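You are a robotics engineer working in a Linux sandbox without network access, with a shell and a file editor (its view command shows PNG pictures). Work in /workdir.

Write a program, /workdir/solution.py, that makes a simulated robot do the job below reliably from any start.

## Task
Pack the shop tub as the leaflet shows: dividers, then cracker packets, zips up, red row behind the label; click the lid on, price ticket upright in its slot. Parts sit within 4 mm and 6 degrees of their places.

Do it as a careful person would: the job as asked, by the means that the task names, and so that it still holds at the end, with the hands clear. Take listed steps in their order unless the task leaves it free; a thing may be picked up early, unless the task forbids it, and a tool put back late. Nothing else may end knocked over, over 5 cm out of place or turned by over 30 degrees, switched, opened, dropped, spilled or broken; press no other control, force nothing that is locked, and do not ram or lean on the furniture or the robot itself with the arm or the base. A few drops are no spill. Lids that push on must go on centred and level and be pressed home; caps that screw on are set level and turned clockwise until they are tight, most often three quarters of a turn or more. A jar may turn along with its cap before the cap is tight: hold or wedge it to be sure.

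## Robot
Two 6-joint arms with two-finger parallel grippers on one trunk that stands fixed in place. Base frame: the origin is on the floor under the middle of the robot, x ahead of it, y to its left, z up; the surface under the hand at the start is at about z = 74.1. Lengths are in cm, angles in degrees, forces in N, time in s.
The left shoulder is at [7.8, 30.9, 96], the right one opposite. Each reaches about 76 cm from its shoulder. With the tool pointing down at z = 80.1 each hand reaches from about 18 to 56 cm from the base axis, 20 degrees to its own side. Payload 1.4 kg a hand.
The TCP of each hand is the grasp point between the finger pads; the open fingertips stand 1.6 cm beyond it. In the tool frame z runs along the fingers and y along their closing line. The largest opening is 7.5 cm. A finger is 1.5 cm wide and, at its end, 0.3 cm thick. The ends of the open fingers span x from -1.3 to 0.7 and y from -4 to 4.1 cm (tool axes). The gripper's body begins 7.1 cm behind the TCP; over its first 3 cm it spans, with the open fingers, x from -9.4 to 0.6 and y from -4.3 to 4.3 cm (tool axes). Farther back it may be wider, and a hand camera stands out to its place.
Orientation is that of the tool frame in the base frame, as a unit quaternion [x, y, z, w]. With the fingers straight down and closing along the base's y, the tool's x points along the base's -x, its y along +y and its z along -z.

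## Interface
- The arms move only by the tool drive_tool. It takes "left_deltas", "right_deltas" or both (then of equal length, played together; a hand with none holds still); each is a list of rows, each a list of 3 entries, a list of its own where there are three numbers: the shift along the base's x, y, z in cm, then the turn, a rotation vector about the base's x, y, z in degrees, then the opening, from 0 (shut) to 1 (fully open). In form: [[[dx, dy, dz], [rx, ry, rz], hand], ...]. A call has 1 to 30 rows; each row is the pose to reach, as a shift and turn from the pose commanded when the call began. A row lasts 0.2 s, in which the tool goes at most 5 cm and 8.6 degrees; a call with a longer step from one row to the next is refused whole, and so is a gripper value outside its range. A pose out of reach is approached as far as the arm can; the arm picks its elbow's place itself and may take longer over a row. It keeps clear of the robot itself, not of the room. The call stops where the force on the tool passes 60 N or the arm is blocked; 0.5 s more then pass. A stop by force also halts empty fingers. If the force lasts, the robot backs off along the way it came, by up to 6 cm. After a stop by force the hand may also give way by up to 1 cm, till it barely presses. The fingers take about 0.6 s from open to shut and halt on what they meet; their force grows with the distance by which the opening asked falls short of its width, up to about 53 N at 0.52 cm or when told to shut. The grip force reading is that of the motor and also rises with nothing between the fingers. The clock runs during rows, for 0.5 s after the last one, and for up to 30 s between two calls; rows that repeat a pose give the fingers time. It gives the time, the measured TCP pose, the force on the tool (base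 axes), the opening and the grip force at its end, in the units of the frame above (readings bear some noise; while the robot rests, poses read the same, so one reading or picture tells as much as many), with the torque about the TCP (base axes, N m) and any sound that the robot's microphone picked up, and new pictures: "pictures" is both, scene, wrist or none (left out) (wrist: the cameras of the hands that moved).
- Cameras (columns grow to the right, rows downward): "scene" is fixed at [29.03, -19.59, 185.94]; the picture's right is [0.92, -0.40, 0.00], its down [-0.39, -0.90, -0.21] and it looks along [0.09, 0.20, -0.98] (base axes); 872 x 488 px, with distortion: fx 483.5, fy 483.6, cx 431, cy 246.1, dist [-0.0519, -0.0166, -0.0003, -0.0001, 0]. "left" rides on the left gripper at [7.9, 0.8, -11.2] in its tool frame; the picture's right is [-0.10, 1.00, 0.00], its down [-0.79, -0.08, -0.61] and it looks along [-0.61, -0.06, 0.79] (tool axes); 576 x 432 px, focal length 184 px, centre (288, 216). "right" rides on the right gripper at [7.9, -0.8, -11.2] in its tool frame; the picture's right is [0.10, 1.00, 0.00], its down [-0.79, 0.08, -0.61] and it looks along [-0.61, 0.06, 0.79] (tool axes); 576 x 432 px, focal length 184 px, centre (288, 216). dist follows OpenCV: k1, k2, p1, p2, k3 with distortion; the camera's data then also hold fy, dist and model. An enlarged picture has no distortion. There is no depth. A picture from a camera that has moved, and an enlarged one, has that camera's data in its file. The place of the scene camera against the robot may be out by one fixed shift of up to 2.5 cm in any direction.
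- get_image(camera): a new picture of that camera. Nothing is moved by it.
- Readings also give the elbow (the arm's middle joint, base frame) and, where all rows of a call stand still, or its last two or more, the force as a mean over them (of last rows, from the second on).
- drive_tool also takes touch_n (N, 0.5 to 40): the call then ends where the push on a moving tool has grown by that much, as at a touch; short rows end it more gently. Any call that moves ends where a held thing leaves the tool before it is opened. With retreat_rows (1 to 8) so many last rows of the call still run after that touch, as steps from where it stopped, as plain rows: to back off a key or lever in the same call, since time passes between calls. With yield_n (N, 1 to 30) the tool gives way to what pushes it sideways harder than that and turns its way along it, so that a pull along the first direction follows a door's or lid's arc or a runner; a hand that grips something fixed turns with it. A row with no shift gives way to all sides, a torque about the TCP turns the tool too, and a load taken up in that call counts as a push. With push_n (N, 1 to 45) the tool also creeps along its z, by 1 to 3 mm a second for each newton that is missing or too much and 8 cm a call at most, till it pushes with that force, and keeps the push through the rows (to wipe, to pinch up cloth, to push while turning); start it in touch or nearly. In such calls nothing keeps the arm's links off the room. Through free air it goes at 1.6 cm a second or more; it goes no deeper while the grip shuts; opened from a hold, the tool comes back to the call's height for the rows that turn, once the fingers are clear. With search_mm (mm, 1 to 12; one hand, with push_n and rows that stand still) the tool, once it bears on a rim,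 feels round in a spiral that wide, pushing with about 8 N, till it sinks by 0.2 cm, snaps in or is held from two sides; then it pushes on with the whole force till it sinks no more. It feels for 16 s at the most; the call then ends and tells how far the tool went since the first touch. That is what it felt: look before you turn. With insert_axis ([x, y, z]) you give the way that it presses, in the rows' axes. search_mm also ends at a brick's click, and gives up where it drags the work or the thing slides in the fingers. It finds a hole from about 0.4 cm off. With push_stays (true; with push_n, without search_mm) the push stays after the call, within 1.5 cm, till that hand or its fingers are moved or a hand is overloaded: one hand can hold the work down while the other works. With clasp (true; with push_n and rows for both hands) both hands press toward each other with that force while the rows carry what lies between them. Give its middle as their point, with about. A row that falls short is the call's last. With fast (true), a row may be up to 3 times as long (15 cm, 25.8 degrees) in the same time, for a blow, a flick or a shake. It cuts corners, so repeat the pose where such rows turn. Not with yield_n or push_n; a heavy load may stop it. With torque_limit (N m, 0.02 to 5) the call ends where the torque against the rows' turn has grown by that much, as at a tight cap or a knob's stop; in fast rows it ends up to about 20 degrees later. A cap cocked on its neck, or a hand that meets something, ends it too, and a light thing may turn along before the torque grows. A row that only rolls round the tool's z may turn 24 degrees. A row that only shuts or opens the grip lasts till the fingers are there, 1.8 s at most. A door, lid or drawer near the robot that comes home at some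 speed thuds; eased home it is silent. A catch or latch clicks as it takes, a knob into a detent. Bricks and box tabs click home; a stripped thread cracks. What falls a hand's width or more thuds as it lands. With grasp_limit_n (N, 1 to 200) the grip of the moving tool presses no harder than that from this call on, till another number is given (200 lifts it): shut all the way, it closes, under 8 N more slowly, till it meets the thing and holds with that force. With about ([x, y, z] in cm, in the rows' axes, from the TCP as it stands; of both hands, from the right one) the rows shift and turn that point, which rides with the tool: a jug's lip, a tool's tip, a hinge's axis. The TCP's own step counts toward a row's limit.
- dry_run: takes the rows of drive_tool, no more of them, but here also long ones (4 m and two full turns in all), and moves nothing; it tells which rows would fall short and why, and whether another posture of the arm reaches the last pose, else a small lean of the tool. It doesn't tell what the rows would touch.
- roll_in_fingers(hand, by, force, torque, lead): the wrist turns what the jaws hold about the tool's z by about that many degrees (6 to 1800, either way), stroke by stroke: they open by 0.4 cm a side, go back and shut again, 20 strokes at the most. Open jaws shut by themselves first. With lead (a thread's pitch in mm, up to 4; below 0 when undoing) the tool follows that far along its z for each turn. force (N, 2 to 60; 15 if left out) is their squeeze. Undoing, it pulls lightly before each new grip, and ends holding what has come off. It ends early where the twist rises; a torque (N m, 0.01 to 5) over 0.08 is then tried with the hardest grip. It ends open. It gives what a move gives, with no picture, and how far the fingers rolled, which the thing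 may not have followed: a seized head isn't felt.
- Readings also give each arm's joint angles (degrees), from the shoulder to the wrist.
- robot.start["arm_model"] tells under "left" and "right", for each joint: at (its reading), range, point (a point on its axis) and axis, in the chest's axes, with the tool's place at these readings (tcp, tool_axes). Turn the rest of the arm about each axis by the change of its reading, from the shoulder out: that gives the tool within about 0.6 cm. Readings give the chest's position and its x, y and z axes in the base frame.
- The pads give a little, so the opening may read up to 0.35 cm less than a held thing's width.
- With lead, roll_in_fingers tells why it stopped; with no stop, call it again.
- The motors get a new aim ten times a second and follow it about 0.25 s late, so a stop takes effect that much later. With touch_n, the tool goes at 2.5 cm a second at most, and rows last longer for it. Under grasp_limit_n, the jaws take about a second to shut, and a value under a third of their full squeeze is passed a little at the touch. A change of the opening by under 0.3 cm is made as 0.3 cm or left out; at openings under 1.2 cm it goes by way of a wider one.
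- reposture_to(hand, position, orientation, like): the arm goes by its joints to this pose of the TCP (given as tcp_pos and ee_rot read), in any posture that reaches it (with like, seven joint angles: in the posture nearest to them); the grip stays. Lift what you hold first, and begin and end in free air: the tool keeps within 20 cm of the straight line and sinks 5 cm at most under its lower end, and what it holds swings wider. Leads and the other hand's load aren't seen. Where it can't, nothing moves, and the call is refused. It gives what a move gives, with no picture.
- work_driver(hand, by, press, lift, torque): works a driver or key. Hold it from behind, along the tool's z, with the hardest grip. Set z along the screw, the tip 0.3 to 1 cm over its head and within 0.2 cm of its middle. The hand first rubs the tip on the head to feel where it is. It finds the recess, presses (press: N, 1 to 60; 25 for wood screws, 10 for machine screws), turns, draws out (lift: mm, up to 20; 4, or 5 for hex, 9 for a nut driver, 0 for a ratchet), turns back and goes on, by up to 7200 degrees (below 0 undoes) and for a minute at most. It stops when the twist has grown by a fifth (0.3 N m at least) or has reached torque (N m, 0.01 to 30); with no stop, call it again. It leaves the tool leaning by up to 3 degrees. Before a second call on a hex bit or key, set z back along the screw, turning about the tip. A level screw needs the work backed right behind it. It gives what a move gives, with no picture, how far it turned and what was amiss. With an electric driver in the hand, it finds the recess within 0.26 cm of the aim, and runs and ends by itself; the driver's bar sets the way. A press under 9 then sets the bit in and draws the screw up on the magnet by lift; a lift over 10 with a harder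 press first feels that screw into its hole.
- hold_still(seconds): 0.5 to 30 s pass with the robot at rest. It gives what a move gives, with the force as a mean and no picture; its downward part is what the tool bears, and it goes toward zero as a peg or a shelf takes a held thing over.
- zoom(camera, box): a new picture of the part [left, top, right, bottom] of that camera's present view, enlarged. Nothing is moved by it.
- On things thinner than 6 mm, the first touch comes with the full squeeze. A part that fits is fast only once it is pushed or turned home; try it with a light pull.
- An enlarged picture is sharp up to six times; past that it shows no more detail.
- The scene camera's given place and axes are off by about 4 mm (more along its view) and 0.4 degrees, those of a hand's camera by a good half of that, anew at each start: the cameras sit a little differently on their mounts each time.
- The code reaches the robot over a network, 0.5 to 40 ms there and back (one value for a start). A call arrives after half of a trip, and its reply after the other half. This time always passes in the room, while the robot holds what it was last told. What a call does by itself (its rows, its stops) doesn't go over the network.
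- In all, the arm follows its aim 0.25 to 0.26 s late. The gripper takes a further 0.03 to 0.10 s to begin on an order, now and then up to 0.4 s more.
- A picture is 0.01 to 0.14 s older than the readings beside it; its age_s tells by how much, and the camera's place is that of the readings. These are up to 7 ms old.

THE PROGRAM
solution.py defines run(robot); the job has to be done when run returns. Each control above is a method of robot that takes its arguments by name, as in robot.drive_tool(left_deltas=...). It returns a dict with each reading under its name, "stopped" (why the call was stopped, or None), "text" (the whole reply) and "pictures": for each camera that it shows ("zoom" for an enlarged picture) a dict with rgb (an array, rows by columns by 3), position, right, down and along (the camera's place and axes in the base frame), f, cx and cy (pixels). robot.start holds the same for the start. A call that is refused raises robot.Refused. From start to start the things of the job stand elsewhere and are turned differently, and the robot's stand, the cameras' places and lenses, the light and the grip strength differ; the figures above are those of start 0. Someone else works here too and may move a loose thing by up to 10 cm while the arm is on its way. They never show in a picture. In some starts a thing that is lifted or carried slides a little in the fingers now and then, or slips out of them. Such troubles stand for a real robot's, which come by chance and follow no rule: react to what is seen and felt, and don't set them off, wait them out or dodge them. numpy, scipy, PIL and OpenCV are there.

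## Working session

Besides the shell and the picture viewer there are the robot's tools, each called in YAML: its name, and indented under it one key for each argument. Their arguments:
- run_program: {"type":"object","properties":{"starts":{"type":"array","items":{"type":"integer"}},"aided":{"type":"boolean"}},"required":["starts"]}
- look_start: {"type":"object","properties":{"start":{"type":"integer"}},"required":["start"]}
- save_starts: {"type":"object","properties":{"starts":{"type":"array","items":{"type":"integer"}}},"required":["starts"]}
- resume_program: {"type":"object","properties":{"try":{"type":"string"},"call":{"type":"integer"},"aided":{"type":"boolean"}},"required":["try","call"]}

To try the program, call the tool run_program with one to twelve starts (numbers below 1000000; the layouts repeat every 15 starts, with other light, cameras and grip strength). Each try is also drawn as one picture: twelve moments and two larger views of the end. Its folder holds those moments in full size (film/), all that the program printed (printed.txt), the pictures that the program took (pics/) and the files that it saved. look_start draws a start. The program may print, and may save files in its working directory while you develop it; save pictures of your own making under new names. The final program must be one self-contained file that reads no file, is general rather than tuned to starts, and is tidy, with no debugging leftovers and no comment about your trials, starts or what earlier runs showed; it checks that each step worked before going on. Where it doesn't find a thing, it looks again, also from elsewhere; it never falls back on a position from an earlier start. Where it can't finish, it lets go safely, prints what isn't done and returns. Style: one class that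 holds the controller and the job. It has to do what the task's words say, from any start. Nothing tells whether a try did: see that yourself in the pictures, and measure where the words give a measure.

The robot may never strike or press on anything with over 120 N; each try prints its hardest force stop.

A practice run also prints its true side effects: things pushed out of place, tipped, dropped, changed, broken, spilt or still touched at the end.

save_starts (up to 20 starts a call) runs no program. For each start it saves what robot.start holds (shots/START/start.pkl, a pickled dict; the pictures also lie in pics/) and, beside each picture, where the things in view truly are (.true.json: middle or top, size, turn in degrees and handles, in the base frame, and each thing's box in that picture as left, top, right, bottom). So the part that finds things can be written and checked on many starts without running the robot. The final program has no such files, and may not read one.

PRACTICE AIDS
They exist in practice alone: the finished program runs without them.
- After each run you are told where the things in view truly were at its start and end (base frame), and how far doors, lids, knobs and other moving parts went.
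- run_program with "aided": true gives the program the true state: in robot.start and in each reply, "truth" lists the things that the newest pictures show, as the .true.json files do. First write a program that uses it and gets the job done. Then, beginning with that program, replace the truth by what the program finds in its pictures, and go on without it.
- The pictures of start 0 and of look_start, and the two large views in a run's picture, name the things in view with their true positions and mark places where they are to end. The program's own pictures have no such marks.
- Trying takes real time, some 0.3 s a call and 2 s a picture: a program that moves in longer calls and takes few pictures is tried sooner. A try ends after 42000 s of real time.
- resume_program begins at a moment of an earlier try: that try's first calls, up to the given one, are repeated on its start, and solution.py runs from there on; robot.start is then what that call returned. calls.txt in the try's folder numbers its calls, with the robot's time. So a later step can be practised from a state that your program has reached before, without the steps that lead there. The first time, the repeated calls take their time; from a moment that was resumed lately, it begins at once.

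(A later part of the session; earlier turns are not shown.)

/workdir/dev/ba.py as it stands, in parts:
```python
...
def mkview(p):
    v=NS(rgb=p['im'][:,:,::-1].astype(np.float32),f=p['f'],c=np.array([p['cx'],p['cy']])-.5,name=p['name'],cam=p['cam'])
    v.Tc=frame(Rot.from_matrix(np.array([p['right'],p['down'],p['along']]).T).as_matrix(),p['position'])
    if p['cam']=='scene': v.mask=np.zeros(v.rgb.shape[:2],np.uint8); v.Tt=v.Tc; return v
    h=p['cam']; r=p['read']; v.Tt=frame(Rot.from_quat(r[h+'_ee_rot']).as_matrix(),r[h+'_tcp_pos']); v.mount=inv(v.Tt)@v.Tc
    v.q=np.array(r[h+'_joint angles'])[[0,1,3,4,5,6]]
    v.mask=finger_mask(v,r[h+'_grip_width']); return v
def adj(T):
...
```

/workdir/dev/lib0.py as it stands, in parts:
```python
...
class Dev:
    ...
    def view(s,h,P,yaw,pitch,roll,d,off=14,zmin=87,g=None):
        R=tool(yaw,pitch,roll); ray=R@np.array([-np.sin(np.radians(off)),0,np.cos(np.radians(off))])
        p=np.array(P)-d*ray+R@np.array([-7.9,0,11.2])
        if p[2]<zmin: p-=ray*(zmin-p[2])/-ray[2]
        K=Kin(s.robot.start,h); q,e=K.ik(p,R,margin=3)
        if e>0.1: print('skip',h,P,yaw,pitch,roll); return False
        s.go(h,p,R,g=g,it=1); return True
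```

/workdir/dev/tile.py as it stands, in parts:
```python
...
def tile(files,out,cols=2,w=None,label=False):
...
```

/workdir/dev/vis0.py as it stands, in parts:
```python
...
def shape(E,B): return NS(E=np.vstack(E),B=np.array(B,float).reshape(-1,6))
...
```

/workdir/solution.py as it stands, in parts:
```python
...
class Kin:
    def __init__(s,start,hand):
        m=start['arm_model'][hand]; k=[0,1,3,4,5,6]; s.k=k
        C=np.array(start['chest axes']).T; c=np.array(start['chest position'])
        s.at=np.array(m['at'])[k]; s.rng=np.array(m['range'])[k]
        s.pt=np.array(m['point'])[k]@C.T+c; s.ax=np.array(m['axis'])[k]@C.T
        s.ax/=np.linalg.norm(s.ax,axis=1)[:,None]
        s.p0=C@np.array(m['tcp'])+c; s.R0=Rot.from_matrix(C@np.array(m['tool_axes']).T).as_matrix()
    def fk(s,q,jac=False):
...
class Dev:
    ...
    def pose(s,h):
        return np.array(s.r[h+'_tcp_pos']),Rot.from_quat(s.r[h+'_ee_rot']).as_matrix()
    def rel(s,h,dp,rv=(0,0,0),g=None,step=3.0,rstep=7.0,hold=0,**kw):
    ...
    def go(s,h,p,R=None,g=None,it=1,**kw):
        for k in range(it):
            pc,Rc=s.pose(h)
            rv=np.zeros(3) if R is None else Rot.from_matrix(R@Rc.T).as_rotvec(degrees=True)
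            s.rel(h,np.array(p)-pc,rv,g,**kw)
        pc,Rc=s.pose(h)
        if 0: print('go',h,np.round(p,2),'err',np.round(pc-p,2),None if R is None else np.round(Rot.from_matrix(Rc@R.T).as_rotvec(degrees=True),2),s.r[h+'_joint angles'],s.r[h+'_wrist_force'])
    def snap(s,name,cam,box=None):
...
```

View /workdir/dev/a.png

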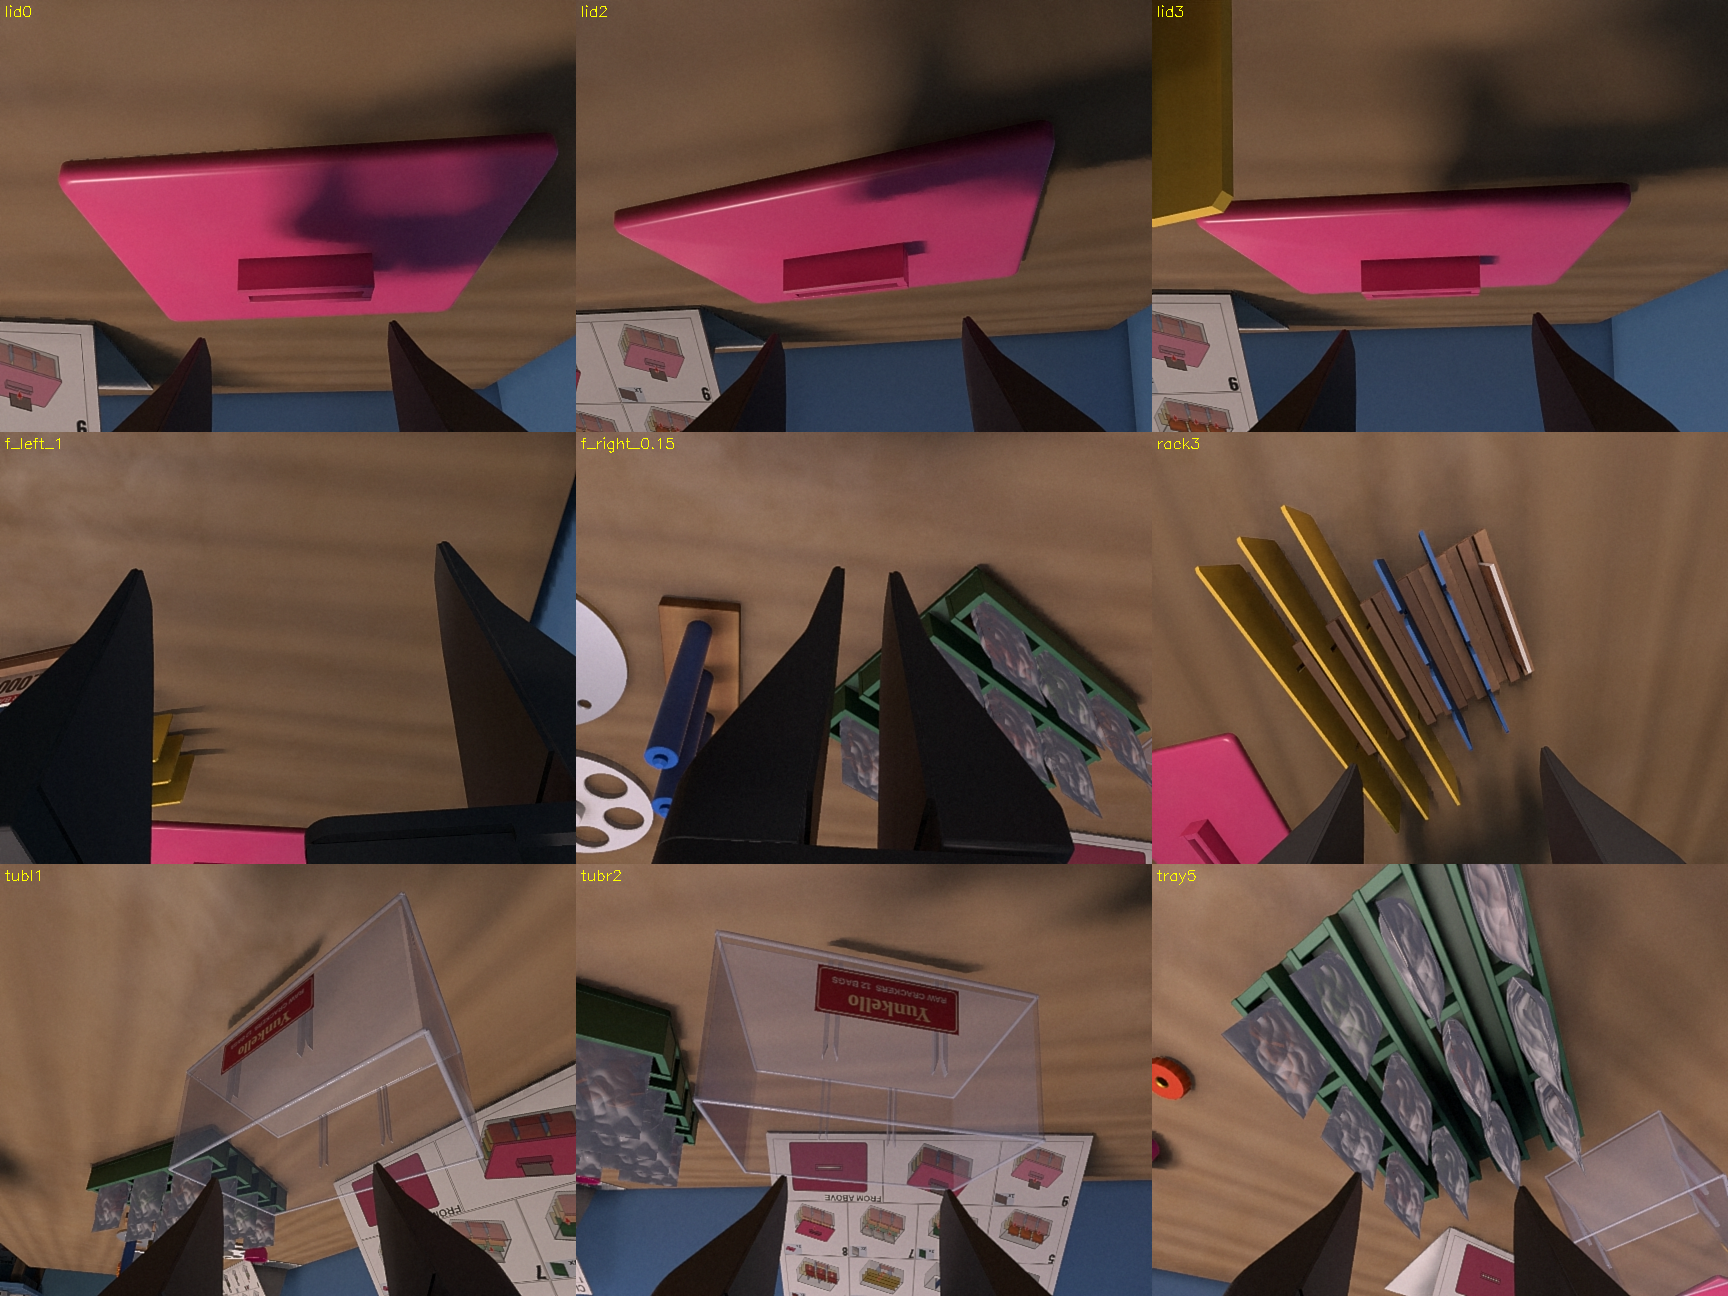

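```bash
mkdir -p /workdir/src; cd /workdir; cat > src/a_geo.py <<'EOF'
"""Packs the shop tub: dividers, cracker packets, lid and price ticket.

Every thing is an edge model that is fitted to the hand cameras' pictures. One Kalman filter holds
the places of the things together with the arms' hidden errors, so each look also calibrates the
arm that took it. Lengths are in cm at the things' nominal size; their common scale is estimated.
"""
from types import SimpleNamespace as Record

import cv2
import numpy as np
from scipy.ndimage import gaussian_filter1d

U, V, W = np.eye(3)
ZERO = np.zeros(3)
DEG = np.pi / 180
ORIGIN = np.array([45., 0., 74.])
JOINTS = [0, 1, 3, 4, 5, 6]
OPEN = 7.5


# ---------------------------------------------------------------- geometry

def frame(rotation=np.eye(3), position=ZERO):
    pose = np.eye(4)
    pose[:3, :3], pose[:3, 3] = rotation, position
    return pose


def inverse(pose):
    return frame(pose[:3, :3].T, -pose[:3, :3].T @ pose[:3, 3])


def rotation(vector):
    return cv2.Rodrigues(np.asarray(vector, float))[0]


def turn_vector(matrix):
    sine = (matrix - matrix.T)[[2, 0, 1], [1, 2, 0]] / 2
    if np.trace(matrix) < 2.9:
        return cv2.Rodrigues(np.ascontiguousarray(matrix))[0].ravel()
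    return sine * (1 + sine @ sine / 6)


def twist(six):
    return frame(rotation(six[3:]), six[:3])


def untwist(pose):
    return np.r_[pose[:3, 3], turn_vector(pose[:3, :3])]


def shift(x=0., y=0., z=0.):
    return frame(position=(x, y, z))


def turn(axis, degrees):
    return frame(rotation(axis * degrees * DEG))


def apply(pose, points):
    return np.asarray(points, float) @ pose[:3, :3].T + pose[:3, 3]


def heading(pose):
    return np.arctan2(pose[1, 0], pose[0, 0]) / DEG


def blend(start, end, part):
    six = untwist(inverse(start) @ end)
    return start @ twist(six * part)


def from_quaternion(q):
    q = np.array(q, float) / np.linalg.norm(q)
    sine = np.linalg.norm(q[:3])
    return rotation(q[:3] / max(sine, 1e-9) * 2 * np.arctan2(sine, q[3]))


def tool(yaw=0., pitch=0., roll=0.):
    """Fingers down, camera behind; pitch leans them away from the camera, roll to its left."""
    return turn(W, yaw) @ turn(U, roll) @ turn(V, -pitch) @ frame(np.diag([-1., 1., -1.]))


def sigmas(length, angle):
    return np.r_[np.broadcast_to(length, 3), np.broadcast_to(angle, 3) * DEG]


def forward(chain, joints, jacobian=False):
    pose, axes, points = np.eye(4), [], []
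    for axis, point, angle in zip(chain.axes, chain.points, (joints - chain.zero) * DEG):
        axes.append(pose[:3, :3] @ axis)
        points.append(pose[:3, :3] @ point + pose[:3, 3])
        about = rotation(axis * angle)
        pose = pose @ frame(about, point - about @ point)
    pose = pose @ chain.tool
    if not jacobian:
        return pose
    return pose, np.vstack([np.cross(axes, pose[:3, 3] - points).T, np.transpose(axes)])


def solve_joints(chain, target, joints, limits):
    """The joints nearest to the target pose, and the miss in cm."""
    weight = np.array([1, 1, 1, 20, 20, 20.])
    for _ in range(40):
        pose, jacobian = forward(chain, joints, True)
        miss = weight * np.r_[target[:3, 3] - pose[:3, 3], turn_vector(target[:3, :3] @ pose[:3, :3].T)]
        if np.linalg.norm(miss) < .003:
            break
        jacobian = jacobian * weight[:, None]
        step = np.linalg.solve(jacobian.T @ jacobian + .3 * np.eye(6), jacobian.T @ miss) / DEG
        moved = np.clip(joints + step * min(1, 25 / np.abs(step).max()), *limits.T)
        if np.abs(moved - joints).max() < .002:
            break
        joints = moved
    return joints, np.linalg.norm(miss)

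EOF
cat > src/b_shapes.py <<'EOF'

# ---------------------------------------------------------------- edge models
# A thing's axes: u along its length, v across (the tub's label faces -v), w up from its foot.

TINTS = {'green': (-1, 1, 0), 'blue': (-1, 0, 1), 'yellow': (.7, .5, -1), 'red': (1, -1, 0),
         'pale': (-.2, .2, 1), 'bright': (.33, .34, .33), 'pink': (.7, -1.3, .6)}
TINT_MIX = np.array(list(TINTS.values()), np.float32)
POINT, ALONG, FACE, OTHER = (slice(k, k + 3) for k in (0, 3, 6, 9))
TINT, BAR, WEIGHT, RADIUS = range(12, 16)

TUB = Record(length=9.44, width=5.98, height=9.64, floor=.2, groove=3.02, row=2.91)
PLATE = Record(long=9.085, short=5.615, height=5.3, half=.1)
PACKET = Record(width=2.7, half=1.01, height=8.48)
TRAY = Record(pitch=6.85, row=4.81, foot=.585, height=3.44)
RACK = Record(pitch=2.5, foot=.585, height=1.73, length=4.13)
TICKET = Record(width=2.92, half=.1, height=4.83)
LID = Record(length=9.8, width=6.35, height=.9, ridge=3.53, half=.77, top=2.9)


def edge(start, end, face, tint, other=ZERO, bar=0., weight=1., radius=0., step=.5):
    """Samples of an edge whose tint falls toward face; with other, only where it is an outline."""
    start, end = np.array(start, float), np.array(end, float)
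    length = np.linalg.norm(end - start)
    count = max(1, round(length / step))
    points = start + (end - start) * ((np.arange(count) + .5) / count)[:, None]
    rest = np.r_[(end - start) / length, face, other, list(TINTS).index(tint), bar, weight, radius]
    return np.c_[points, np.tile(rest, (count, 1))]


def model(edges=(), blocks=()):
    """Edge samples, and the solid blocks (u0, u1, v0, v1, w0, w1) that hide what lies behind."""
    blocks = np.sort(np.array(blocks, float).reshape(-1, 3, 2), axis=2)
    return Record(edges=np.vstack([np.zeros((0, 16)), *edges]), blocks=blocks)


def placed(shape, pose):
    edges = shape.edges.copy()
    edges[:, POINT] = apply(pose, edges[:, POINT])
    for part in (ALONG, FACE, OTHER):
        edges[:, part] = edges[:, part] @ pose[:3, :3].T
    return model([edges], apply(pose, shape.blocks.transpose(0, 2, 1)).transpose(0, 2, 1))


def joined(*shapes):
    return model([shape.edges for shape in shapes], np.vstack([shape.blocks for shape in shapes]))


def plate_model(length, height, tint, tops, bottoms, notches=()):
    half, edges = PLATE.half, []
    for side in (-1, 1):
        v = side * half
        edges += [edge((a, v, height), (b, v, height), side * V, tint) for a, b in tops]
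        edges += [edge((a, v, 0), (b, v, 0), -W, tint, side * V, weight=.6) for a, b in bottoms]
        for end in (-1, 1):
            edges.append(edge((end * length, v, .5), (end * length, v, height - .5), end * U, tint, side * V, step=.3))
            edges += [edge((u - end * .15, v, low), (u - end * .15, v, high), end * U, tint, side * V, weight=.5)
                      for u, low, high in notches]
    return model(edges, [(-length, length, -half, half, 0, height)])


def long_model():
    return plate_model(PLATE.long, PLATE.height, 'yellow', [(-8.7, 8.7)], [(-8.6, -3.6), (-2.4, 2.4), (3.6, 8.6)],
                       [(u, .5, 2.5) for u in (-TUB.groove, TUB.groove)])


def short_model():
    return plate_model(PLATE.short, PLATE.height, 'blue', [(-5.3, -3.4), (-2.4, -.5), (.5, 2.4), (3.4, 5.3)],
                       [(-5.2, 5.2)], [(u, 2.9, 4.8) for u in (-TUB.row, 0, TUB.row)])


def ticket_model():
    return plate_model(TICKET.width, TICKET.height, 'pale', [(-2.7, 2.7)], [(-2.7, 2.7)])


def rack_model():
    edges, blocks = [], []
    for slot in range(-3, 3):
        for side in (-1, 1):
            near, far = (slot * RACK.pitch + side * v for v in (.165, .853))
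            blocks.append((-RACK.length, RACK.length, near, far, 0, RACK.height))
            edges += [edge((-3.8, v, RACK.height), (3.8, v, RACK.height), face, 'bright', weight=.3, step=.9)
                      for v, face in ((near, -side * V), (far, side * V))]
    return model(edges, blocks)


def tray_model():
    length, outer, inner, top, edges, blocks = 10.42, 1.617, 1.139, TRAY.height, [], []
    for row in range(4):
        v = (row - 1.5) * TRAY.row
        for side in (-1, 1):
            edges.append(edge((-length, v + side * outer, top), (length, v + side * outer, top), side * V, 'green',
                              step=.7))
            edges += [edge((u - 2.9, v + side * inner, top), (u + 2.9, v + side * inner, top), -side * V, 'green',
                           step=.7) for u in (-TRAY.pitch, 0, TRAY.pitch)]
            edges += [edge((side * u, v - 1, top), (side * u, v + 1, top), side * face, 'green')
                      for u, face in ((3.08, -U), (3.70, U), (9.82, -U), (length, U))]
            blocks += [(-length, length, v + side * inner, v + side * outer, 0, top),
                       (side * 9.82, side * length, v - outer, v + outer, 0, top)]
    return model(edges, blocks)


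def packet_model():
    width, half, height = PACKET.width, PACKET.half, PACKET.height
    return model([], [(-width, width, -half, half, 0, 6.4), (-width, width, -.5, .5, 6.4, height)])


def tub_model():
    length, width, edges = 9.33, 5.845, []
    for side in (-1, 1):
        for w, weight in ((9.546, 1.), (.15, .5)):
            edges.append(edge((-9, side * width, w), (9, side * width, w), V, 'pale', bar=.2, weight=weight))
            edges.append(edge((side * length, -5.5, w), (side * length, 5.5, w), U, 'pale', bar=.2, weight=weight))
        edges.append(edge((side * 4.18, -6, 1.2), (side * 4.18, -6, 3.5), side * U, 'red', step=.3))
        edges.append(edge((-3.9, -6, 2.35 + side * 1.45), (3.9, -6, 2.35 + side * 1.45), side * W, 'red'))
    return model(edges, [(-4.1, 4.1, -5.97, -5.87, 1., 3.7)])


def lid_model():
    radius, edges = .35, []
    length, width = LID.length - radius, LID.width - radius
    for side in (-1, 1):
        for w, face in ((LID.height - radius, W), (radius, -W)):
            edges.append(edge((-9, side * width, w), (9, side * width, w), side * V, 'pink', face, radius=radius))
            edges.append(edge((side * length, -5.6, w), (side * length, 5.6, w), side * U, 'pink', face, radius=radius))
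    return model(edges, [(-LID.ridge, LID.ridge, -LID.half, LID.half, LID.height, LID.top)])


def hand_model(opening):
    levels = [(1.7, .4, -1.6, .45), (.4, -.9, -2.7, .7), (-.9, -2.4, -3.9, 1.25), (-2.4, -4, -5.2, 1.8),
              (-4, -5.6, -6.5, 2.4)]
    blocks = [(back, .75, side * (opening / 2 - .05), side * (opening / 2 + thick), low, high)
              for low, high, back, thick in levels for side in (-1, 1)]
    return model([], blocks + [(-9.4, .8, -5.5, 5.5, -20, -5.6)])

EOF
cat > src/c_vision.py <<'EOF'

# ---------------------------------------------------------------- fitting models to pictures

def project(view, points):
    return view.focal * points[..., :2] / np.maximum(points[..., 2:], .5) + view.centre


def hidden(points, eye, blocks):
    rays = eye - points
    rays[np.abs(rays) < 1e-6] = 1e-6
    enter = (blocks[None, :, :, 0] + .03 - points[:, None]) / rays[:, None]
    leave = (blocks[None, :, :, 1] - .03 - points[:, None]) / rays[:, None]
    near, far = np.minimum(enter, leave).max(2), np.maximum(enter, leave).min(2)
    return ((far > near) & (far > 0) & (near < 1)).any(1)


def showing(edges, blocks, pose):
    """The samples that their own thing does not hide; pose is the thing's in the camera's frame."""
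    eye = inverse(pose)[:3, 3]
    rays = eye - edges[:, POINT]
    edges = edges[(rays * edges[:, FACE]).sum(1) * (rays * edges[:, OTHER]).sum(1) <= 0]
    return edges[~hidden(edges[:, POINT], eye, blocks)]


def outline(view, edges, pose):
    """Where samples lie in the picture, the way in which their tint rises, and their px per cm."""
    points = apply(pose, edges[:, POINT])
    spot = project(view, points)
    along, inward = ((project(view, points + .01 * way @ pose[:3, :3].T) - spot) * 100
                     for way in (edges[:, ALONG], -edges[:, FACE] - edges[:, OTHER]))
    stretch = np.linalg.norm(along, axis=-1) + 1e-9
    normal = along[..., ::-1] * (-1, 1) / stretch[..., None]
    normal *= np.where((inward * normal).sum(-1) < 0, -1, 1)[..., None]
    scale = view.focal / np.maximum(points[..., 2], .5)
    return spot - normal * (edges[:, RADIUS] * scale)[..., None], normal, scale, stretch


def visible(view, shape, pose):
    edges = showing(shape.edges, shape.blocks, pose)
    spot, _, scale, stretch = outline(view, edges, pose)
    inside = ((spot > 4) & (spot < np.array(view.rgb.shape[1::-1]) - 5)).all(1)
    edges = edges[inside & (scale < view.focal / 2) & (stretch > .2 * scale)]
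    for cover, blocks in view.covers:
        back = inverse(cover)
        edges = edges[~hidden(apply(back @ pose, edges[:, POINT]), back[:3, 3], blocks)]
    return edges


def match(view, edges, pose, reach):
    """For each sample the best edge across it within reach px: its place, normal and quality."""
    spot, normal, scale, stretch = outline(view, edges, pose)
    across = np.arange(-reach - 6, reach + 6.1, .5)
    along = np.linspace(-.2, .2, 5) * stretch[:, None]
    grid = (spot[:, None, None] + across[:, None] * normal[:, None, None]
            + along[:, :, None, None] * (normal[:, ::-1] * (1, -1))[:, None, None])
    grid = grid.astype(np.float32).reshape(len(spot), -1, 2)
    strips = cv2.remap(view.rgb, grid[..., 0], grid[..., 1], cv2.INTER_LINEAR, borderMode=cv2.BORDER_REPLICATE)
    strips = strips.reshape(len(spot), 5, len(across), 3).mean(1)
    profile = np.einsum('noc,nc->no', strips, TINT_MIX[edges[:, TINT].astype(int)])
    answer = gaussian_filter1d(profile, 2., axis=1, order=1) * 5
    bars = edges[:, BAR] > 0
    if bars.any():
        smooth = gaussian_filter1d(profile[bars], 2., axis=1)
        flank = np.round(np.clip(1.6 * edges[bars, BAR] * scale[bars], 3, 9) + 1).astype(int)[:, None]
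        low, high = (np.take_along_axis(smooth, np.clip(np.arange(len(across)) + way * flank, 0, len(across) - 1), 1)
                     for way in (-1, 1))
        answer[bars] = smooth - (low + high) / 2 - np.abs(high - low) / 4
    peak = (answer > np.roll(answer, 1, 1)) & (answer >= np.roll(answer, -1, 1)) & (np.abs(across) <= reach)
    merit = peak * np.maximum(answer, 0) ** .7 * np.exp(-.7 * (across / reach) ** 2)
    rows, best = np.arange(len(spot)), np.clip(merit.argmax(1), 1, len(across) - 2)
    before, top, after = (answer[rows, best + k] for k in (-1, 0, 1))
    offset = across[best] + .25 * np.clip((before - after) / np.minimum(before - 2 * top + after, -1e-6), -1, 1)
    quality = (merit[rows, best] > 0) * np.clip((top - 2) / 8, 0, 1) * edges[:, WEIGHT]
    return spot + offset[:, None] * normal, normal, quality


def linearise(view, edges, pose, spots, normal):
    """How far the spots lie from the samples in px, and how a twist of the pose changes that."""
    points = apply(pose, edges[:, POINT])
    scale = view.focal / np.maximum(points[:, 2], .5)
    slope = np.c_[normal, -(normal * points[:, :2]).sum(1) / points[:, 2]] * scale[:, None] @ pose[:3, :3]
    miss = ((spots - project(view, points)) * normal).sum(1) + edges[:, RADIUS] * scale
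    return miss, np.c_[slope, np.cross(edges[:, POINT], slope)], scale


def fit(view, shape, expected, spread, pose=None, reach=None):
    """Fits a model near its expected pose; score is the share of its visible edges that agree."""
    pose = expected if pose is None else pose
    prior = np.linalg.inv(spread + 1e-9 * np.eye(6))
    edges = visible(view, shape, pose)
    if reach is None and len(edges):
        _, slope, _ = linearise(view, edges, pose, *outline(view, edges, pose)[:2])
        reach = np.clip(2.5 * np.sqrt(((slope @ spread) * slope).sum(1).mean()), 4, 26)
    while len(edges) > 5:
        spots, normal, quality = match(view, edges, pose, round(reach))
        width = max(.5, reach / 3)
        for _ in range(5):
            miss, slope, scale = linearise(view, edges, pose, spots, normal)
            weight = quality / (1 + (miss / width) ** 2) ** 2 / (width ** 2 + (.015 * scale) ** 2) / 6
            information, pull = slope.T @ (slope * weight[:, None]), slope.T @ (weight * miss)
            step = np.linalg.solve(information + prior, pull - prior @ untwist(inverse(expected) @ pose))
            pose = pose @ twist(step)
        if reach < 2.5:
            agreed = (quality * (np.abs(miss) < np.maximum(1.2, .05 * scale))).sum()
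            away = untwist(inverse(expected) @ pose)
            return Record(pose=pose, information=information, pull=pull - information @ step, agreed=agreed,
                          score=agreed / edges[:, WEIGHT].sum(), surprise=away @ prior @ away)
        reach *= .68
        edges = visible(view, shape, pose)
    return Record(pose=pose, information=np.zeros((6, 6)), pull=np.zeros(6), agreed=0., score=0., surprise=0.)


def direction_maps(view, tint, slack):
    """For 16 directions: how clearly the tint rises that way near each px, less mere clutter."""
    plane = cv2.GaussianBlur(view.rgb @ TINT_MIX[tint], (0, 0), 1.)
    gx, gy = (cv2.Sobel(plane, cv2.CV_32F, *way, ksize=3) / 8 for way in ((1, 0), (0, 1)))
    strength = np.clip((np.hypot(gx, gy) - .8) / 3, 0, 1)
    angle = np.arctan2(gy, gx)
    disc = cv2.getStructuringElement(cv2.MORPH_ELLIPSE, (2 * slack + 1, 2 * slack + 1))
    maps = np.array([cv2.GaussianBlur(cv2.dilate(strength * (np.cos(angle - k * np.pi / 8) > .95), disc), (0, 0),
                                      slack / 2) for k in range(16)])
    return maps - .7 * maps.mean(0)


def search(view, shape, poses, places, slack, count):
    """The likeliest of the poses (in the camera's frame) when moved to each of the places."""
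    maps, found = {}, []
    size = np.array(view.rgb.shape[1::-1])
    for pose in poses:
        edges = showing(shape.edges, shape.blocks, frame(pose[:3, :3], pose[:3, 3] + places.mean(0)))
        edges = edges[np.linspace(0, len(edges) - 1, min(len(edges), 130)).astype(int)]
        points = apply(pose, edges[:, POINT]) + places[:, None]
        spot = project(view, points)
        along, inward = (project(view, points + .01 * way @ pose[:3, :3].T) - spot
                         for way in (edges[:, ALONG], -edges[:, FACE] - edges[:, OTHER]))
        side = np.sign(inward[..., 1] * along[..., 0] - inward[..., 0] * along[..., 1])
        way = np.round(np.arctan2(side * along[..., 0], -side * along[..., 1]) * 8 / np.pi).astype(int) % 16
        inside = ((spot >= 0) & (spot < size - 1)).all(-1) & (points[..., 2] > 2)
        column, row = np.clip(spot + .5, 0, size - 1).astype(int).transpose(2, 0, 1)
        total = np.zeros(len(places))
        for tint in np.unique(edges[:, TINT]).astype(int):
            if tint not in maps:
                maps[tint] = direction_maps(view, tint, slack)
            own = edges[:, TINT] == tint
            total += (maps[tint][way[:, own], row[:, own], column[:, own]] * inside[:, own]) @ edges[own, WEIGHT]
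        total /= edges[:, WEIGHT].sum()
        found += [(total[k], frame(pose[:3, :3], pose[:3, 3] + places[k])) for k in np.argsort(-total)[:3 * count]]
    best = []
    for _, pose in sorted(found, key=lambda item: -item[0]):
        if all(np.linalg.norm(untwist(inverse(pose) @ other) / sigmas(1.8, 12)) > 1 for other in best):
            best.append(pose)
            if len(best) == count:
                break
    return best

EOF
```

```text
(no output)
```

```bash
cd /workdir; cat > src/d_core.py <<'EOF'

class Packer:
    """The filter, the arms' control and the job."""

    PLAY = np.array([.15, .15, .15, .25, .25, .25])

    def __init__(self, robot):
        self.robot = robot
        self.mean, self.covariance = np.zeros(0), np.zeros((0, 0))
        self.level, self.scale = self.unknown([1.]), self.unknown([.025])
        self.left, self.right = self.arms = [self.new_arm(name) for name in ('left', 'right')]
        self.read(robot.start)
        self.things = []
        self.prepare_job()

    # ------------------------------------------------------------ filter

    def unknown(self, sigma):
        slots = np.arange(len(sigma)) + len(self.mean)
        self.mean = np.r_[self.mean, np.zeros(len(sigma))]
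        self.covariance = np.pad(self.covariance, (0, len(sigma)))
        self.covariance[slots, slots] = np.square(sigma)
        return slots

    def new_arm(self, name):
        start = self.robot.start
        data, camera = start['arm_model'][name], start['pictures'][name]
        chest = frame(np.array(start['chest axes']).T, start['chest position'])
        axes = np.array(data['axis'])[JOINTS] @ chest[:3, :3].T
        chain = Record(axes=axes / np.linalg.norm(axes, axis=1)[:, None], zero=np.array(data['at'])[JOINTS],
                       points=apply(chest, np.array(data['point'])[JOINTS]),
                       tool=self.squared(chest @ frame(np.array(data['tool_axes']).T, data['tcp'])))
        hand = frame(from_quaternion(start[name + '_ee_rot']), start[name + '_tcp_pos'])
        eye = self.squared(frame(np.array([camera['right'], camera['down'], camera['along']]).T, camera['position']))
        limits = np.array(data['range'])[JOINTS] + (3, -3)
        limits[2, 0] = 30
        arm = Record(name=name, side=1 if name == 'left' else -1, chain=chain, limits=limits, joints=chain.zero,
                     mount=inverse(hand) @ eye, focal=camera['f'], size=np.array(camera['rgb'].shape[1::-1]),
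                     offset=self.unknown([1, 1, 1, 3.5, 3.5, 3.5]), play=self.unknown(self.PLAY),
                     base=self.unknown([1.2] * 3), seat=self.unknown(sigmas(.2, .25)), grip=1., parent=None)
        arm.slots = np.r_[arm.offset, arm.play, arm.base, arm.seat]
        return arm

    @staticmethod
    def squared(pose):
        left, _, right = np.linalg.svd(pose[:3, :3])
        return frame(left @ right, pose[:3, 3])

    def new_thing(self, name, shape, **more):
        thing = Record(name=name, shape=shape, parent=None, base=None, slots=self.unknown([0.] * 6), **more)
        self.things.append(thing)
        return thing

    def assume(self, thing, parent, base, sigma):
        """Starts a thing afresh at base in its parent's frame; no parent means on the table."""
        thing.parent, thing.base = parent, base
        self.mean[thing.slots] = self.covariance[thing.slots] = self.covariance[:, thing.slots] = 0
        self.loosen(thing, sigma)

    def assume_standing(self, thing, pose, length=5., angle=20.):
        base = shift(*pose[:2, 3]) @ turn(W, heading(pose))
        self.assume(thing, None, base, sigmas((length, length, .03), (.1, .1, angle)))

    def loosen(self, thing, sigma):
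        self.covariance[thing.slots, thing.slots] += np.square(sigma)

    def pose(self, item, state=None):
        """The pose of a thing or a hand, or with None that of the table."""
        state = self.mean if state is None else state
        if item is None:
            return shift(z=ORIGIN[2] + state[self.level[0]])
        if not self.is_arm(item):
            return self.pose(item.parent, state) @ item.base @ twist(state[item.slots])
        pose = forward(item.chain, item.joints + state[item.offset] + state[item.play]) @ item.rest
        pose[:3, 3] = ORIGIN + (pose[:3, 3] + state[item.base] - ORIGIN) / (1 + state[self.scale[0]])
        return pose

    def is_arm(self, item):
        return item is self.left or item is self.right

    def eye(self, arm, state=None):
        state = self.mean if state is None else state
        mount = arm.mount @ twist(state[arm.seat])
        mount[:3, 3] /= 1 + state[self.scale[0]]
        return self.pose(arm, state) @ mount

    def seen_from(self, arm, thing, state=None):
        """A thing's pose in a camera's frame, and how its twist follows the filter's state."""
        state = self.mean if state is None else state
        slots, item = [*self.level, *self.scale, *arm.slots], thing
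        while item is not None:
            slots, item = slots + list(item.slots), item.parent
        pose = inverse(self.eye(arm, state)) @ self.pose(thing, state)
        slope = np.zeros((6, len(state)))
        for slot in set(slots):
            nudged = state.copy()
            nudged[slot] += 1e-4
            slope[:, slot] = untwist(inverse(self.eye(arm, nudged) @ pose) @ self.pose(thing, nudged)) * 1e4
        return pose, slope

    def update(self, arm, thing, found):
        damp = np.linalg.inv(np.eye(6) + found.information * sigmas(.02, .06) ** 2)
        information, pull, state = damp @ found.information, damp @ found.pull, self.mean
        for _ in range(3):
            pose, slope = self.seen_from(arm, thing, state)
            cross = self.covariance @ slope.T
            gain = cross @ np.linalg.inv(np.eye(6) + information @ slope @ cross)
            away = untwist(inverse(found.pose) @ pose) + slope @ (self.mean - state)
            state = self.mean + gain @ (pull - information @ away)
        self.mean = state
        self.covariance -= gain @ information @ cross.T
        self.covariance = (self.covariance + self.covariance.T) / 2

    def read(self, reply):
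        """Takes in the readings; the joints' play is forgotten as far as they have moved."""
        for arm in self.arms:
            joints = np.array(reply[arm.name + '_joint angles'])[JOINTS]
            travel = np.abs(joints - arm.joints)
            keep = np.exp(-travel / 3 - np.linalg.norm(travel) / 30)
            self.mean[arm.play] *= keep
            self.covariance[arm.play] *= keep[:, None]
            self.covariance[:, arm.play] *= keep
            self.covariance[arm.play, arm.play] += (1 - keep ** 2) * self.PLAY ** 2
            self.covariance[arm.offset, arm.offset] += .03 ** 2 * np.linalg.norm(travel) / 30
            arm.joints, arm.width = joints, reply[arm.name + '_grip_width']
            arm.force = np.array(reply[arm.name + '_wrist_force'])
            arm.reading = frame(from_quaternion(reply[arm.name + '_ee_rot']), reply[arm.name + '_tcp_pos'])
            arm.rest = inverse(forward(arm.chain, joints)) @ arm.reading

    # ------------------------------------------------------------ looking

    def photograph(self, arm, points=None, margin=1.5):
        """A picture enlarged to show the points, or else the whole view."""
        half, middle = arm.size / 2, arm.size / 2
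        if points is not None:
            points = apply(inverse(self.eye(arm)), points)
            spots = np.clip(project(Record(focal=arm.focal, centre=half), points), 0, arm.size)
            reach = np.ptp(spots, axis=0) / 2 + margin * arm.focal / max(np.median(points[:, 2]), 5)
            half = np.ceil(np.clip((reach / half).max(), 1 / 6, 1) * half / (4, 3) - 1e-6) * (4, 3)
            middle = np.clip((spots.min(0) + spots.max(0)) // 2, half, arm.size - half)
        reply = self.robot.zoom(camera=arm.name, box=[int(k) for k in (*(middle - half), *(middle + half))])
        picture = reply['pictures']['zoom']
        return Record(arm=arm, rgb=np.asarray(picture['rgb'], np.float32), focal=picture['f'], covers=[],
                      centre=np.array([picture['cx'], picture['cy']]) - .5)

    def whole(self, thing):
        """A thing's model together with the parts that are settled in it."""
        parts = [part for part in self.things if part.parent is thing and part.settled]
        return joined(thing.shape, *(placed(part.shape, part.base) for part in parts))

    def extent(self, *things):
        return np.vstack([apply(self.pose(thing), self.whole(thing).edges[:, POINT]) for thing in things])

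    def cover(self, view, thing):
        back = inverse(self.eye(view.arm))
        others = [(other, other.shape) for other in self.things if other.base is not None and other is not thing
                  and not (other.parent is thing and other.settled)]
        others += [(arm, hand_model(arm.width)) for arm in self.arms]
        view.covers = [(back @ self.pose(item), shape.blocks) for item, shape in others]

    def measure(self, view, thing, starts=(None,), reach=None):
        expected, slope = self.seen_from(view.arm, thing)
        spread, shape = slope @ self.covariance @ slope.T, self.whole(thing)
        self.cover(view, thing)
        return max((fit(view, shape, expected, spread, start, reach) for start in starts),
                   key=lambda found: found.agreed * found.score)

    def track(self, view, thing, enough=.6):
        """Corrects the filter by a thing that the picture shows about where it is expected."""
        found = self.measure(view, thing)
        if found.score < enough or found.surprise > 40:
            self.cover(view, thing)
            expected, slope = self.seen_from(view.arm, thing)
            draws = np.random.default_rng(0).multivariate_normal(ZERO.repeat(2), slope @ self.covariance @ slope.T, 10)
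            found = self.measure(view, thing, [expected @ twist(1.5 * draw) for draw in draws])
        if found.score < enough or found.surprise > 60 or found.agreed < 6:
            return False
        self.update(view.arm, thing, found)
        return True

    def find(self, view, thing, middle, extent, yaws, enough=.55):
        """Searches a picture for a thing that stands within extent of middle."""
        back, shape = inverse(self.eye(view.arm)), self.whole(thing)
        grid = np.mgrid[-extent[0]:extent[0] + .1:.8, -extent[1]:extent[1] + .1:.8, 0:1].reshape(3, -1).T
        centre = self.pose(None) @ shift(*middle)
        slack = int(np.clip(.7 * view.focal / np.linalg.norm((back @ centre)[:3, 3]), 3, 9))
        starts = search(view, shape, [back @ centre @ turn(W, yaw) for yaw in yaws], grid @ back[:3, :3].T, slack, 10)
        before, tried = (self.mean.copy(), self.covariance.copy(), thing.parent, thing.base), []
        for start in starts:
            self.assume_standing(thing, inverse(back) @ start, 8., 25.)
            found = self.measure(view, thing, reach=2.2 * slack)
            tried.append((found.agreed * found.score * (found.surprise < 40), start, found))
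        merit, start, found = max(tried, key=lambda item: item[0])
        if not merit or found.score < enough or found.agreed < 20:
            self.mean, self.covariance, thing.parent, thing.base = before
            return False
        self.assume_standing(thing, inverse(back) @ start, 8., 25.)
        self.update(view.arm, thing, found)
        return True

    # ------------------------------------------------------------ moving

    def joints_for(self, arm, target, near=None):
        """The joint readings that truly bring the hand to target, or None if it is out of reach."""
        error = self.mean[arm.offset] + self.mean[arm.play]
        position = ORIGIN + (target[:3, 3] - ORIGIN) * (1 + self.mean[self.scale[0]]) - self.mean[arm.base]
        if near is None:
            way = position - arm.chain.points[0]
            bearing = np.arctan2(way[1], way[0]) / DEG
            near = np.array([-bearing, 45, 75, 45, 90, 0.])
            near[5] = np.clip((heading(target @ turn(V, 180)) - bearing + 180) % 360 - 180, -110, 110)
        joints, miss = solve_joints(arm.chain, frame(target[:3, :3], position) @ inverse(arm.rest), near + error,
                                    arm.limits + error[:, None])
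        return joints - error if miss < .03 else None

    def reaches(self, arm, *targets):
        return all(self.joints_for(arm, target) is not None for target in targets)

    def drive(self, arm, path, grip=None, **options):
        """Plays joint readings as rows; returns why the call was stopped, if it was."""
        arm.grip = arm.grip if grip is None else float(np.clip(grip, 0, 1))
        poses = [forward(arm.chain, joints) @ arm.rest for joints in path]
        for first in range(0, len(poses), 18):
            rows, last = [], arm.reading
            for pose in poses[first:first + 18]:
                step = untwist(inverse(last) @ pose)
                count = int(np.ceil(max(np.linalg.norm(step[:3]) / 4.8, np.linalg.norm(step[3:]) / DEG / 8.2, .5)))
                for between in (blend(last, pose, (k + 1) / count) for k in range(count)):
                    spin = turn_vector(between[:3, :3] @ arm.reading[:3, :3].T) / DEG
                    rows.append([(between[:3, 3] - arm.reading[:3, 3]).tolist(), spin.tolist(), arm.grip])
                last = pose
            reply = self.robot.drive_tool(**{arm.name + '_deltas': rows[:30]}, pictures='none', **options)
            self.read(reply)
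            if reply['stopped']:
                return reply['stopped']
        return None

    def glide(self, arm, *targets, pace=2.5, grip=None, **options):
        """Moves the hand along straight lines; pace is in cm a row."""
        path, joints, last = [], arm.joints, self.pose(arm)
        for target in targets:
            step = untwist(inverse(last) @ target)
            count = int(np.ceil(max(np.linalg.norm(step[:3]), np.linalg.norm(step[3:]) / DEG / 2.4, .01) / pace))
            for k in range(count):
                joints = self.joints_for(arm, blend(last, target, (k + 1) / count), joints)
                if joints is None:
                    raise Setback('a place is out of the %s arm\'s reach' % arm.name)
                path.append(joints)
            last = target
        return self.drive(arm, path, grip, **options)

    def swing(self, arm, target, grip=None):
        """Moves the hand through free air by its joints, easing in and out."""
        joints = self.joints_for(arm, target)
        if joints is None:
            raise Setback('a place is out of the %s arm\'s reach' % arm.name)
        step = untwist(inverse(self.pose(arm)) @ target)
        count = 1 + int(max(np.linalg.norm(step[:3]) / 2.8, np.abs(joints - arm.joints).max() / 5))
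        parts = np.arange(1, count + 1) / count
        parts = parts - np.sin(2 * np.pi * parts) / (4 * np.pi)
        if self.drive(arm, arm.joints + parts[:, None] * (joints - arm.joints), grip):
            raise Setback('the %s arm was stopped on its way' % arm.name)

    def set_grip(self, arm, opening, **options):
        """Opens or shuts the fingers to so many cm."""
        self.drive(arm, [arm.joints] * 2, opening / OPEN, **options)

    def vantage(self, arm, point, yaw, pitch, roll, distance, ahead=10.):
        """The hand's pose that shows a point so many degrees ahead of the fingers' direction."""
        pose = tool(yaw, pitch, roll)
        ray = pose[:3, :3] @ (-np.sin(ahead * DEG), 0, np.cos(ahead * DEG))
        return shift(*(point - distance * ray - pose[:3, :3] @ arm.mount[:3, 3])) @ pose

    def bearing(self, arm, point):
        way = point - arm.chain.points[0]
        return np.arctan2(way[1], way[0]) / DEG

    def height(self, pose):
        return pose[2, 3] - self.pose(None)[2, 3]
EOF
cat > src/e_job.py <<'EOF'

    # ------------------------------------------------------------ survey

    def prepare_job(self):
        self.tub = self.new_thing('tub', tub_model())
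        self.rack = self.new_thing('rack', rack_model())
        self.tray = self.new_thing('tray', tray_model())
        self.lid = self.new_thing('lid', lid_model())
        shapes = [('ticket', ticket_model())] + [('short divider', short_model())] * 2 \
            + [('long divider', long_model())] * 3
        plates = [self.new_thing(name, shape, settled=True) for name, shape in shapes]
        for slot, plate in enumerate(plates, -3):
            self.assume(plate, self.rack, shift(0, slot * RACK.pitch, RACK.foot), sigmas(.05, .3))
        self.ticket, self.shorts, self.longs = plates[0], plates[1:3], plates[3:]
        self.packets = [self.new_thing('packet', packet_model(), settled=True) for _ in range(12)]
        for k, packet in enumerate(self.packets):
            place = shift((k % 3 - 1) * TRAY.pitch, (k // 3 - 1.5) * TRAY.row, TRAY.foot)
            self.assume(packet, self.tray, place, sigmas(.1, 1.))
        for thing in (self.tub, self.rack, self.tray, self.lid):
            self.assume_standing(thing, shift(-100, 0))

    def home(self, arm):
        return shift(28, 36 * arm.side, 98) @ tool(0, 10)

    def discover(self, arm, thing, middle, extent):
        """Finds a thing somewhere round middle, from one lookout after another."""
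        middle = np.array([*middle, ORIGIN[2]])
        corners = middle + np.array([(x, y, z) for x in (-1, 1) for y in (-1, 1) for z in (0, 1)]) * (*extent, 9)
        for aside, yaw, pitch, distance in ((0, 0, 25, 44), (10, 20, 30, 38), (-10, -20, 30, 38), (0, 0, 40, 42)):
            point = middle + (0, aside, 0)
            poses = (self.vantage(arm, point, self.bearing(arm, point) / 2 + yaw, pitch + more, 0, distance + more / 2)
                     for more in range(0, 31, 5))
            pose = next((pose for pose in poses if self.height(pose) > 17 and self.reaches(arm, pose)), None)
            if pose is not None:
                self.swing(arm, pose, 1.)
                if self.find(self.photograph(arm, corners, 3.), thing, middle[:2], extent, np.arange(-145, -34, 6.)):
                    return
        raise Setback('the %s was not found' % thing.name)

    def calibrate(self, arm, thing):
        """Looks at a thing from several sides, which brings out the arm's hidden errors."""
        for yaw, pitch, roll, distance in ((0, 25, 0, 30), (60, 10, -15, 27), (0, 5, 15, 28), (-65, 10, 20, 28),
                                           (-20, 35, -15, 36)):
            point = apply(self.pose(thing), (0, -1, 3))
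            poses = (self.vantage(arm, point, self.bearing(arm, point) + yaw, pitch + more * np.cos(yaw * DEG),
                                  roll - more * np.sin(yaw * DEG), distance + more / 4) for more in range(0, 31, 5))
            pose = next((pose for pose in poses if self.height(pose) > 15 and self.reaches(arm, pose)), None)
            if pose is not None:
                self.swing(arm, pose)
                self.track(self.photograph(arm, self.extent(thing), 3.), thing)

    def survey(self):
        for arm in self.arms:
            self.swing(arm, self.home(arm))
        self.discover(self.right, self.tray, (50, -27), (14, 22))
        self.calibrate(self.right, self.tray)
        self.discover(self.right, self.tub, (55, 0), (12, 20))
        self.swing(self.right, self.home(self.right))
        self.discover(self.left, self.rack, (50, 32), (16, 24))
        self.calibrate(self.left, self.rack)
        self.discover(self.left, self.lid, (70, 35), (17, 21))
        self.discover(self.left, self.tub, (55, 0), (12, 20))
EOF
cat > src/z_end.py <<'EOF'


class Setback(Exception):
    """A step that did not work out."""


def run(robot):
    Packer(robot).work()
EOF
cat > dev/hook.py <<'EOF'


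# ================================================================ dev hooks
import pickle, time, traceback, os
np.set_printoptions(precision=2, suppress=True, linewidth=200)
def xyz(T): return np.r_[T[:3,3],heading(T)].round(2)
def six(T):
    e=untwist(T); return np.r_[e[:3],e[3:]/DEG].round(2)
def draw(im,view,shape,pose):
    e=visible(view,shape,pose)
    if not len(e): return
    x,n,sc,_=outline(view,e,pose); y,_,q=match(view,e,pose,3)
    for a,b,m,qq,w,s in zip(x,y,n,q,e[:,WEIGHT],sc):
        t=np.array([-m[1],m[0]])*2; c=(0,255,0) if qq>.3*w and np.linalg.norm(a-b)<max(1.2,.05*s) else (0,0,255)
        cv2.line(im,tuple(((a-t)*16).astype(int)),tuple(((a+t)*16).astype(int)),c,1,cv2.LINE_AA,4)
class Dev(Packer):
    n=0; verbose=True
    def state(s):
        return {k:v for k,v in s.__dict__.items() if k not in('robot',)}
    def photograph(s,arm,*a,**k):
        v=Packer.photograph(s,arm,*a,**k); s.n+=1; v.n=s.n
        v.im=v.rgb[:,:,::-1].astype(np.uint8); cv2.imwrite('v%03d.png'%s.n,v.im); v.im=np.clip(255*(v.im/255)**.75,0,255).astype(np.uint8)
        st=s.state(); st['covariance']=st['covariance'].astype(np.float64)
        import gzip; pickle.dump((st,arm.name,v.focal,v.centre),gzip.open('v%03d.pkl'%s.n,'wb',1))
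        return v
    def measure(s,view,thing,*a,**k):
        f=Packer.measure(s,view,thing,*a,**k); f.view=view; s._f=f; return f
    def note(s,view,thing,f,ok,e0,what):
        s.cover(view,thing); draw(view.im,view,s.whole(thing),f.pose); cv2.imwrite('o%03d.jpg'%view.n,view.im)
        f.view=None; s._f=None
        print('  v%03d %s %s %s %s sc %.2f n %.0f sur %.1f d'%(view.n,view.arm.name[0],what,thing.name,'ok' if ok else 'FAIL',f.score,f.agreed,f.surprise),six(inverse(e0)@f.pose),'f %.0f'%view.focal)
    def update(s,arm,thing,found):
        Packer.update(s,arm,thing,found); s._f=found
    def track(s,view,thing,*a,**k):
        e0=inverse(s.eye(view.arm))@s.pose(thing); ok=Packer.track(s,view,thing,*a,**k); s.note(view,thing,s._f,ok,e0,'track'); return ok
    def find(s,view,thing,*a,**k):
        t=time.time(); ok=Packer.find(s,view,thing,*a,**k); s.note(view,thing,s._f,ok,s._f.pose,'find %.1fs'%(time.time()-t)); print('     at',xyz(s.pose(thing))); return ok
    def read(s,reply):
        Packer.read(s,reply); s.now=reply['time_s']
    def drive(s,arm,path,grip=None,**o):
        goal=forward(arm.chain,path[-1])@arm.rest; r=Packer.drive(s,arm,path,grip,**o)
        if s.verbose: print('t%.1f %s'%(s.now,arm.name[0]),s.pose(arm)[:3,3].round(2),'err',np.r_[arm.reading[:3,3]-goal[:3,3],turn_vector(arm.reading[:3,:3]@goal[:3,:3].T)/DEG].round(2),'w',arm.width,'F',arm.force,o or '',r or '')
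        return r
    def report(s):
        sd=np.sqrt(np.diag(s.covariance))
        print('level',s.mean[s.level],sd[s.level],'scale %.4f %.4f'%(s.mean[s.scale[0]],sd[s.scale[0]]))
        for a in s.arms:
            print(a.name,'off',s.mean[a.offset],sd[a.offset],'base',s.mean[a.base],'seat',s.mean[a.seat]/sigmas(1,1),sd[a.seat]/sigmas(1,1))
        for t in (s.tub,s.rack,s.tray,s.lid): print(t.name,xyz(s.pose(t)))
    def save(s,name):
        pickle.dump(s.state(),open(name+'.pkl','wb')); print('SAVED',name,'t',s.now)
    @classmethod
    def load(cls,robot,path):
        s=cls.__new__(cls); s.__dict__.update(pickle.load(open(path,'rb'))); s.robot=robot; s.read(robot.start); return s
def run(robot):
    t=time.time()
    try: experiment(robot)
    except Exception: print(traceback.format_exc())
    print('real %.0f s'%(time.time()-t))
EOF
cat > dev/e1.py <<'EOF'
def experiment(robot):
    s=Dev(robot); s.survey(); s.report(); s.save('survey')
    T=robot.start.get('truth')
    if T: print('true scale %.4f'%(T[0]['size'][0]/18.875),[(t['name'],t['centre'],t['yaw']) for t in (T[0],T[-1])] if 'name' in T[0] else T[0])
EOF
cat > build.sh <<'EOF'
#!/bin/sh
# ./build.sh        -> final program;  ./build.sh dev/e1.py -> with dev hooks
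cd /workdir
if [ -n "$1" ]; then cat src/*.py dev/hook.py "$1" > solution.py; else cat src/*.py > solution.py; fi
python3 -m pyflakes solution.py 2>/dev/null | head; python3 -c "import ast;ast.parse(open('solution.py').read())"
EOF
chmod +x build.sh; ./build.sh dev/e1.py; python3 -c "
import json;print(json.load(open('shots/6/pics/000_scene.true.json')).__repr__()[:600])"
cat > dev/t.py <<'EOF'
import sys,pickle,time; sys.path.insert(0,'.')
from solution import *
class R: start=pickle.load(open('shots/6/start.pkl','rb'))
s=Packer(R)
print(xyz(s.pose(s.left)),s.left.rest.round(3))
for a in s.arms:
  for yaw in (-100,-50,0,50,100):
    t=time.time(); print(yaw,s.joints_for(a,shift(42,5*a.side,85)@tool(yaw,10)),time.time()-t)
t=time.time(); s.seen_from(s.left,s.ticket); print(time.time()-t)
EOF
python3 dev/t.py
```

```text
{'time_s': 0.0, 'things': [{'name': 'shop tub', 'centre': [58.0, -6.0, 79.6], 'size': [18.9, 12.0, 9.7], 'yaw': -117.0, 'tilt': 0, 'foot_top_z': [74.8, 84.4], 'box': [314, 159, 439, 261]}, {'name': 'red cracker packet', 'centre': [50.3, -31.1, 79.6], 'size': [5.4, 2.0, 8.5], 'yaw': -129.0, 'tilt': 0, 'foot_top_z': [75.3, 83.8], 'box': [510, 206, 546, 233]}, {'name': 'red cracker packet', 'centre': [62.1, -31.9, 79.6], 'size': [5.4, 2.0, 8.5], 'yaw': -129.0, 'tilt': 0, 'foot_top_z': [75.3, 83.8], 'box': [498, 143, 531, 174]}, {'name': 'red cracker packet', 'centre': [42.2, -33.4, 79.6], 'size':
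[ 27.1    4.02  99.1  179.89] [[ 1.   -0.   -0.   -0.04]
 [ 0.    1.   -0.    0.01]
 [ 0.    0.    1.    0.02]
 [ 0.    0.    0.    1.  ]]
-100 [ 36.42  41.35  76.86  57.29  81.08 -63.22] 0.0010242462158203125
-50 [ 35.25  41.61  76.62  52.11  87.49 -14.52] 0.0006768703460693359
0 [33.77 41.55 76.66 53.48 95.54 33.38] 0.0005624294281005859
50 [32.97 41.29 76.92 60.57 99.9  82.88] 0.0007140636444091797
100 None 0.0012836456298828125
-100 None 0.0025572776794433594
-50 [32.9  41.35 76.86 60.57 99.97 82.78] 0.001603841781616211
0 [33.75 41.63 76.55 53.46 95.59 33.34] 0.0011785030364990234
50 [ 35.28  41.64  76.6   52.03  87.5  -14.52] 0.001207113265991211
100 [ 36.46  41.3   76.99  57.16  81.04 -63.19] 0.005336284637451172
0.004992008209228516
```

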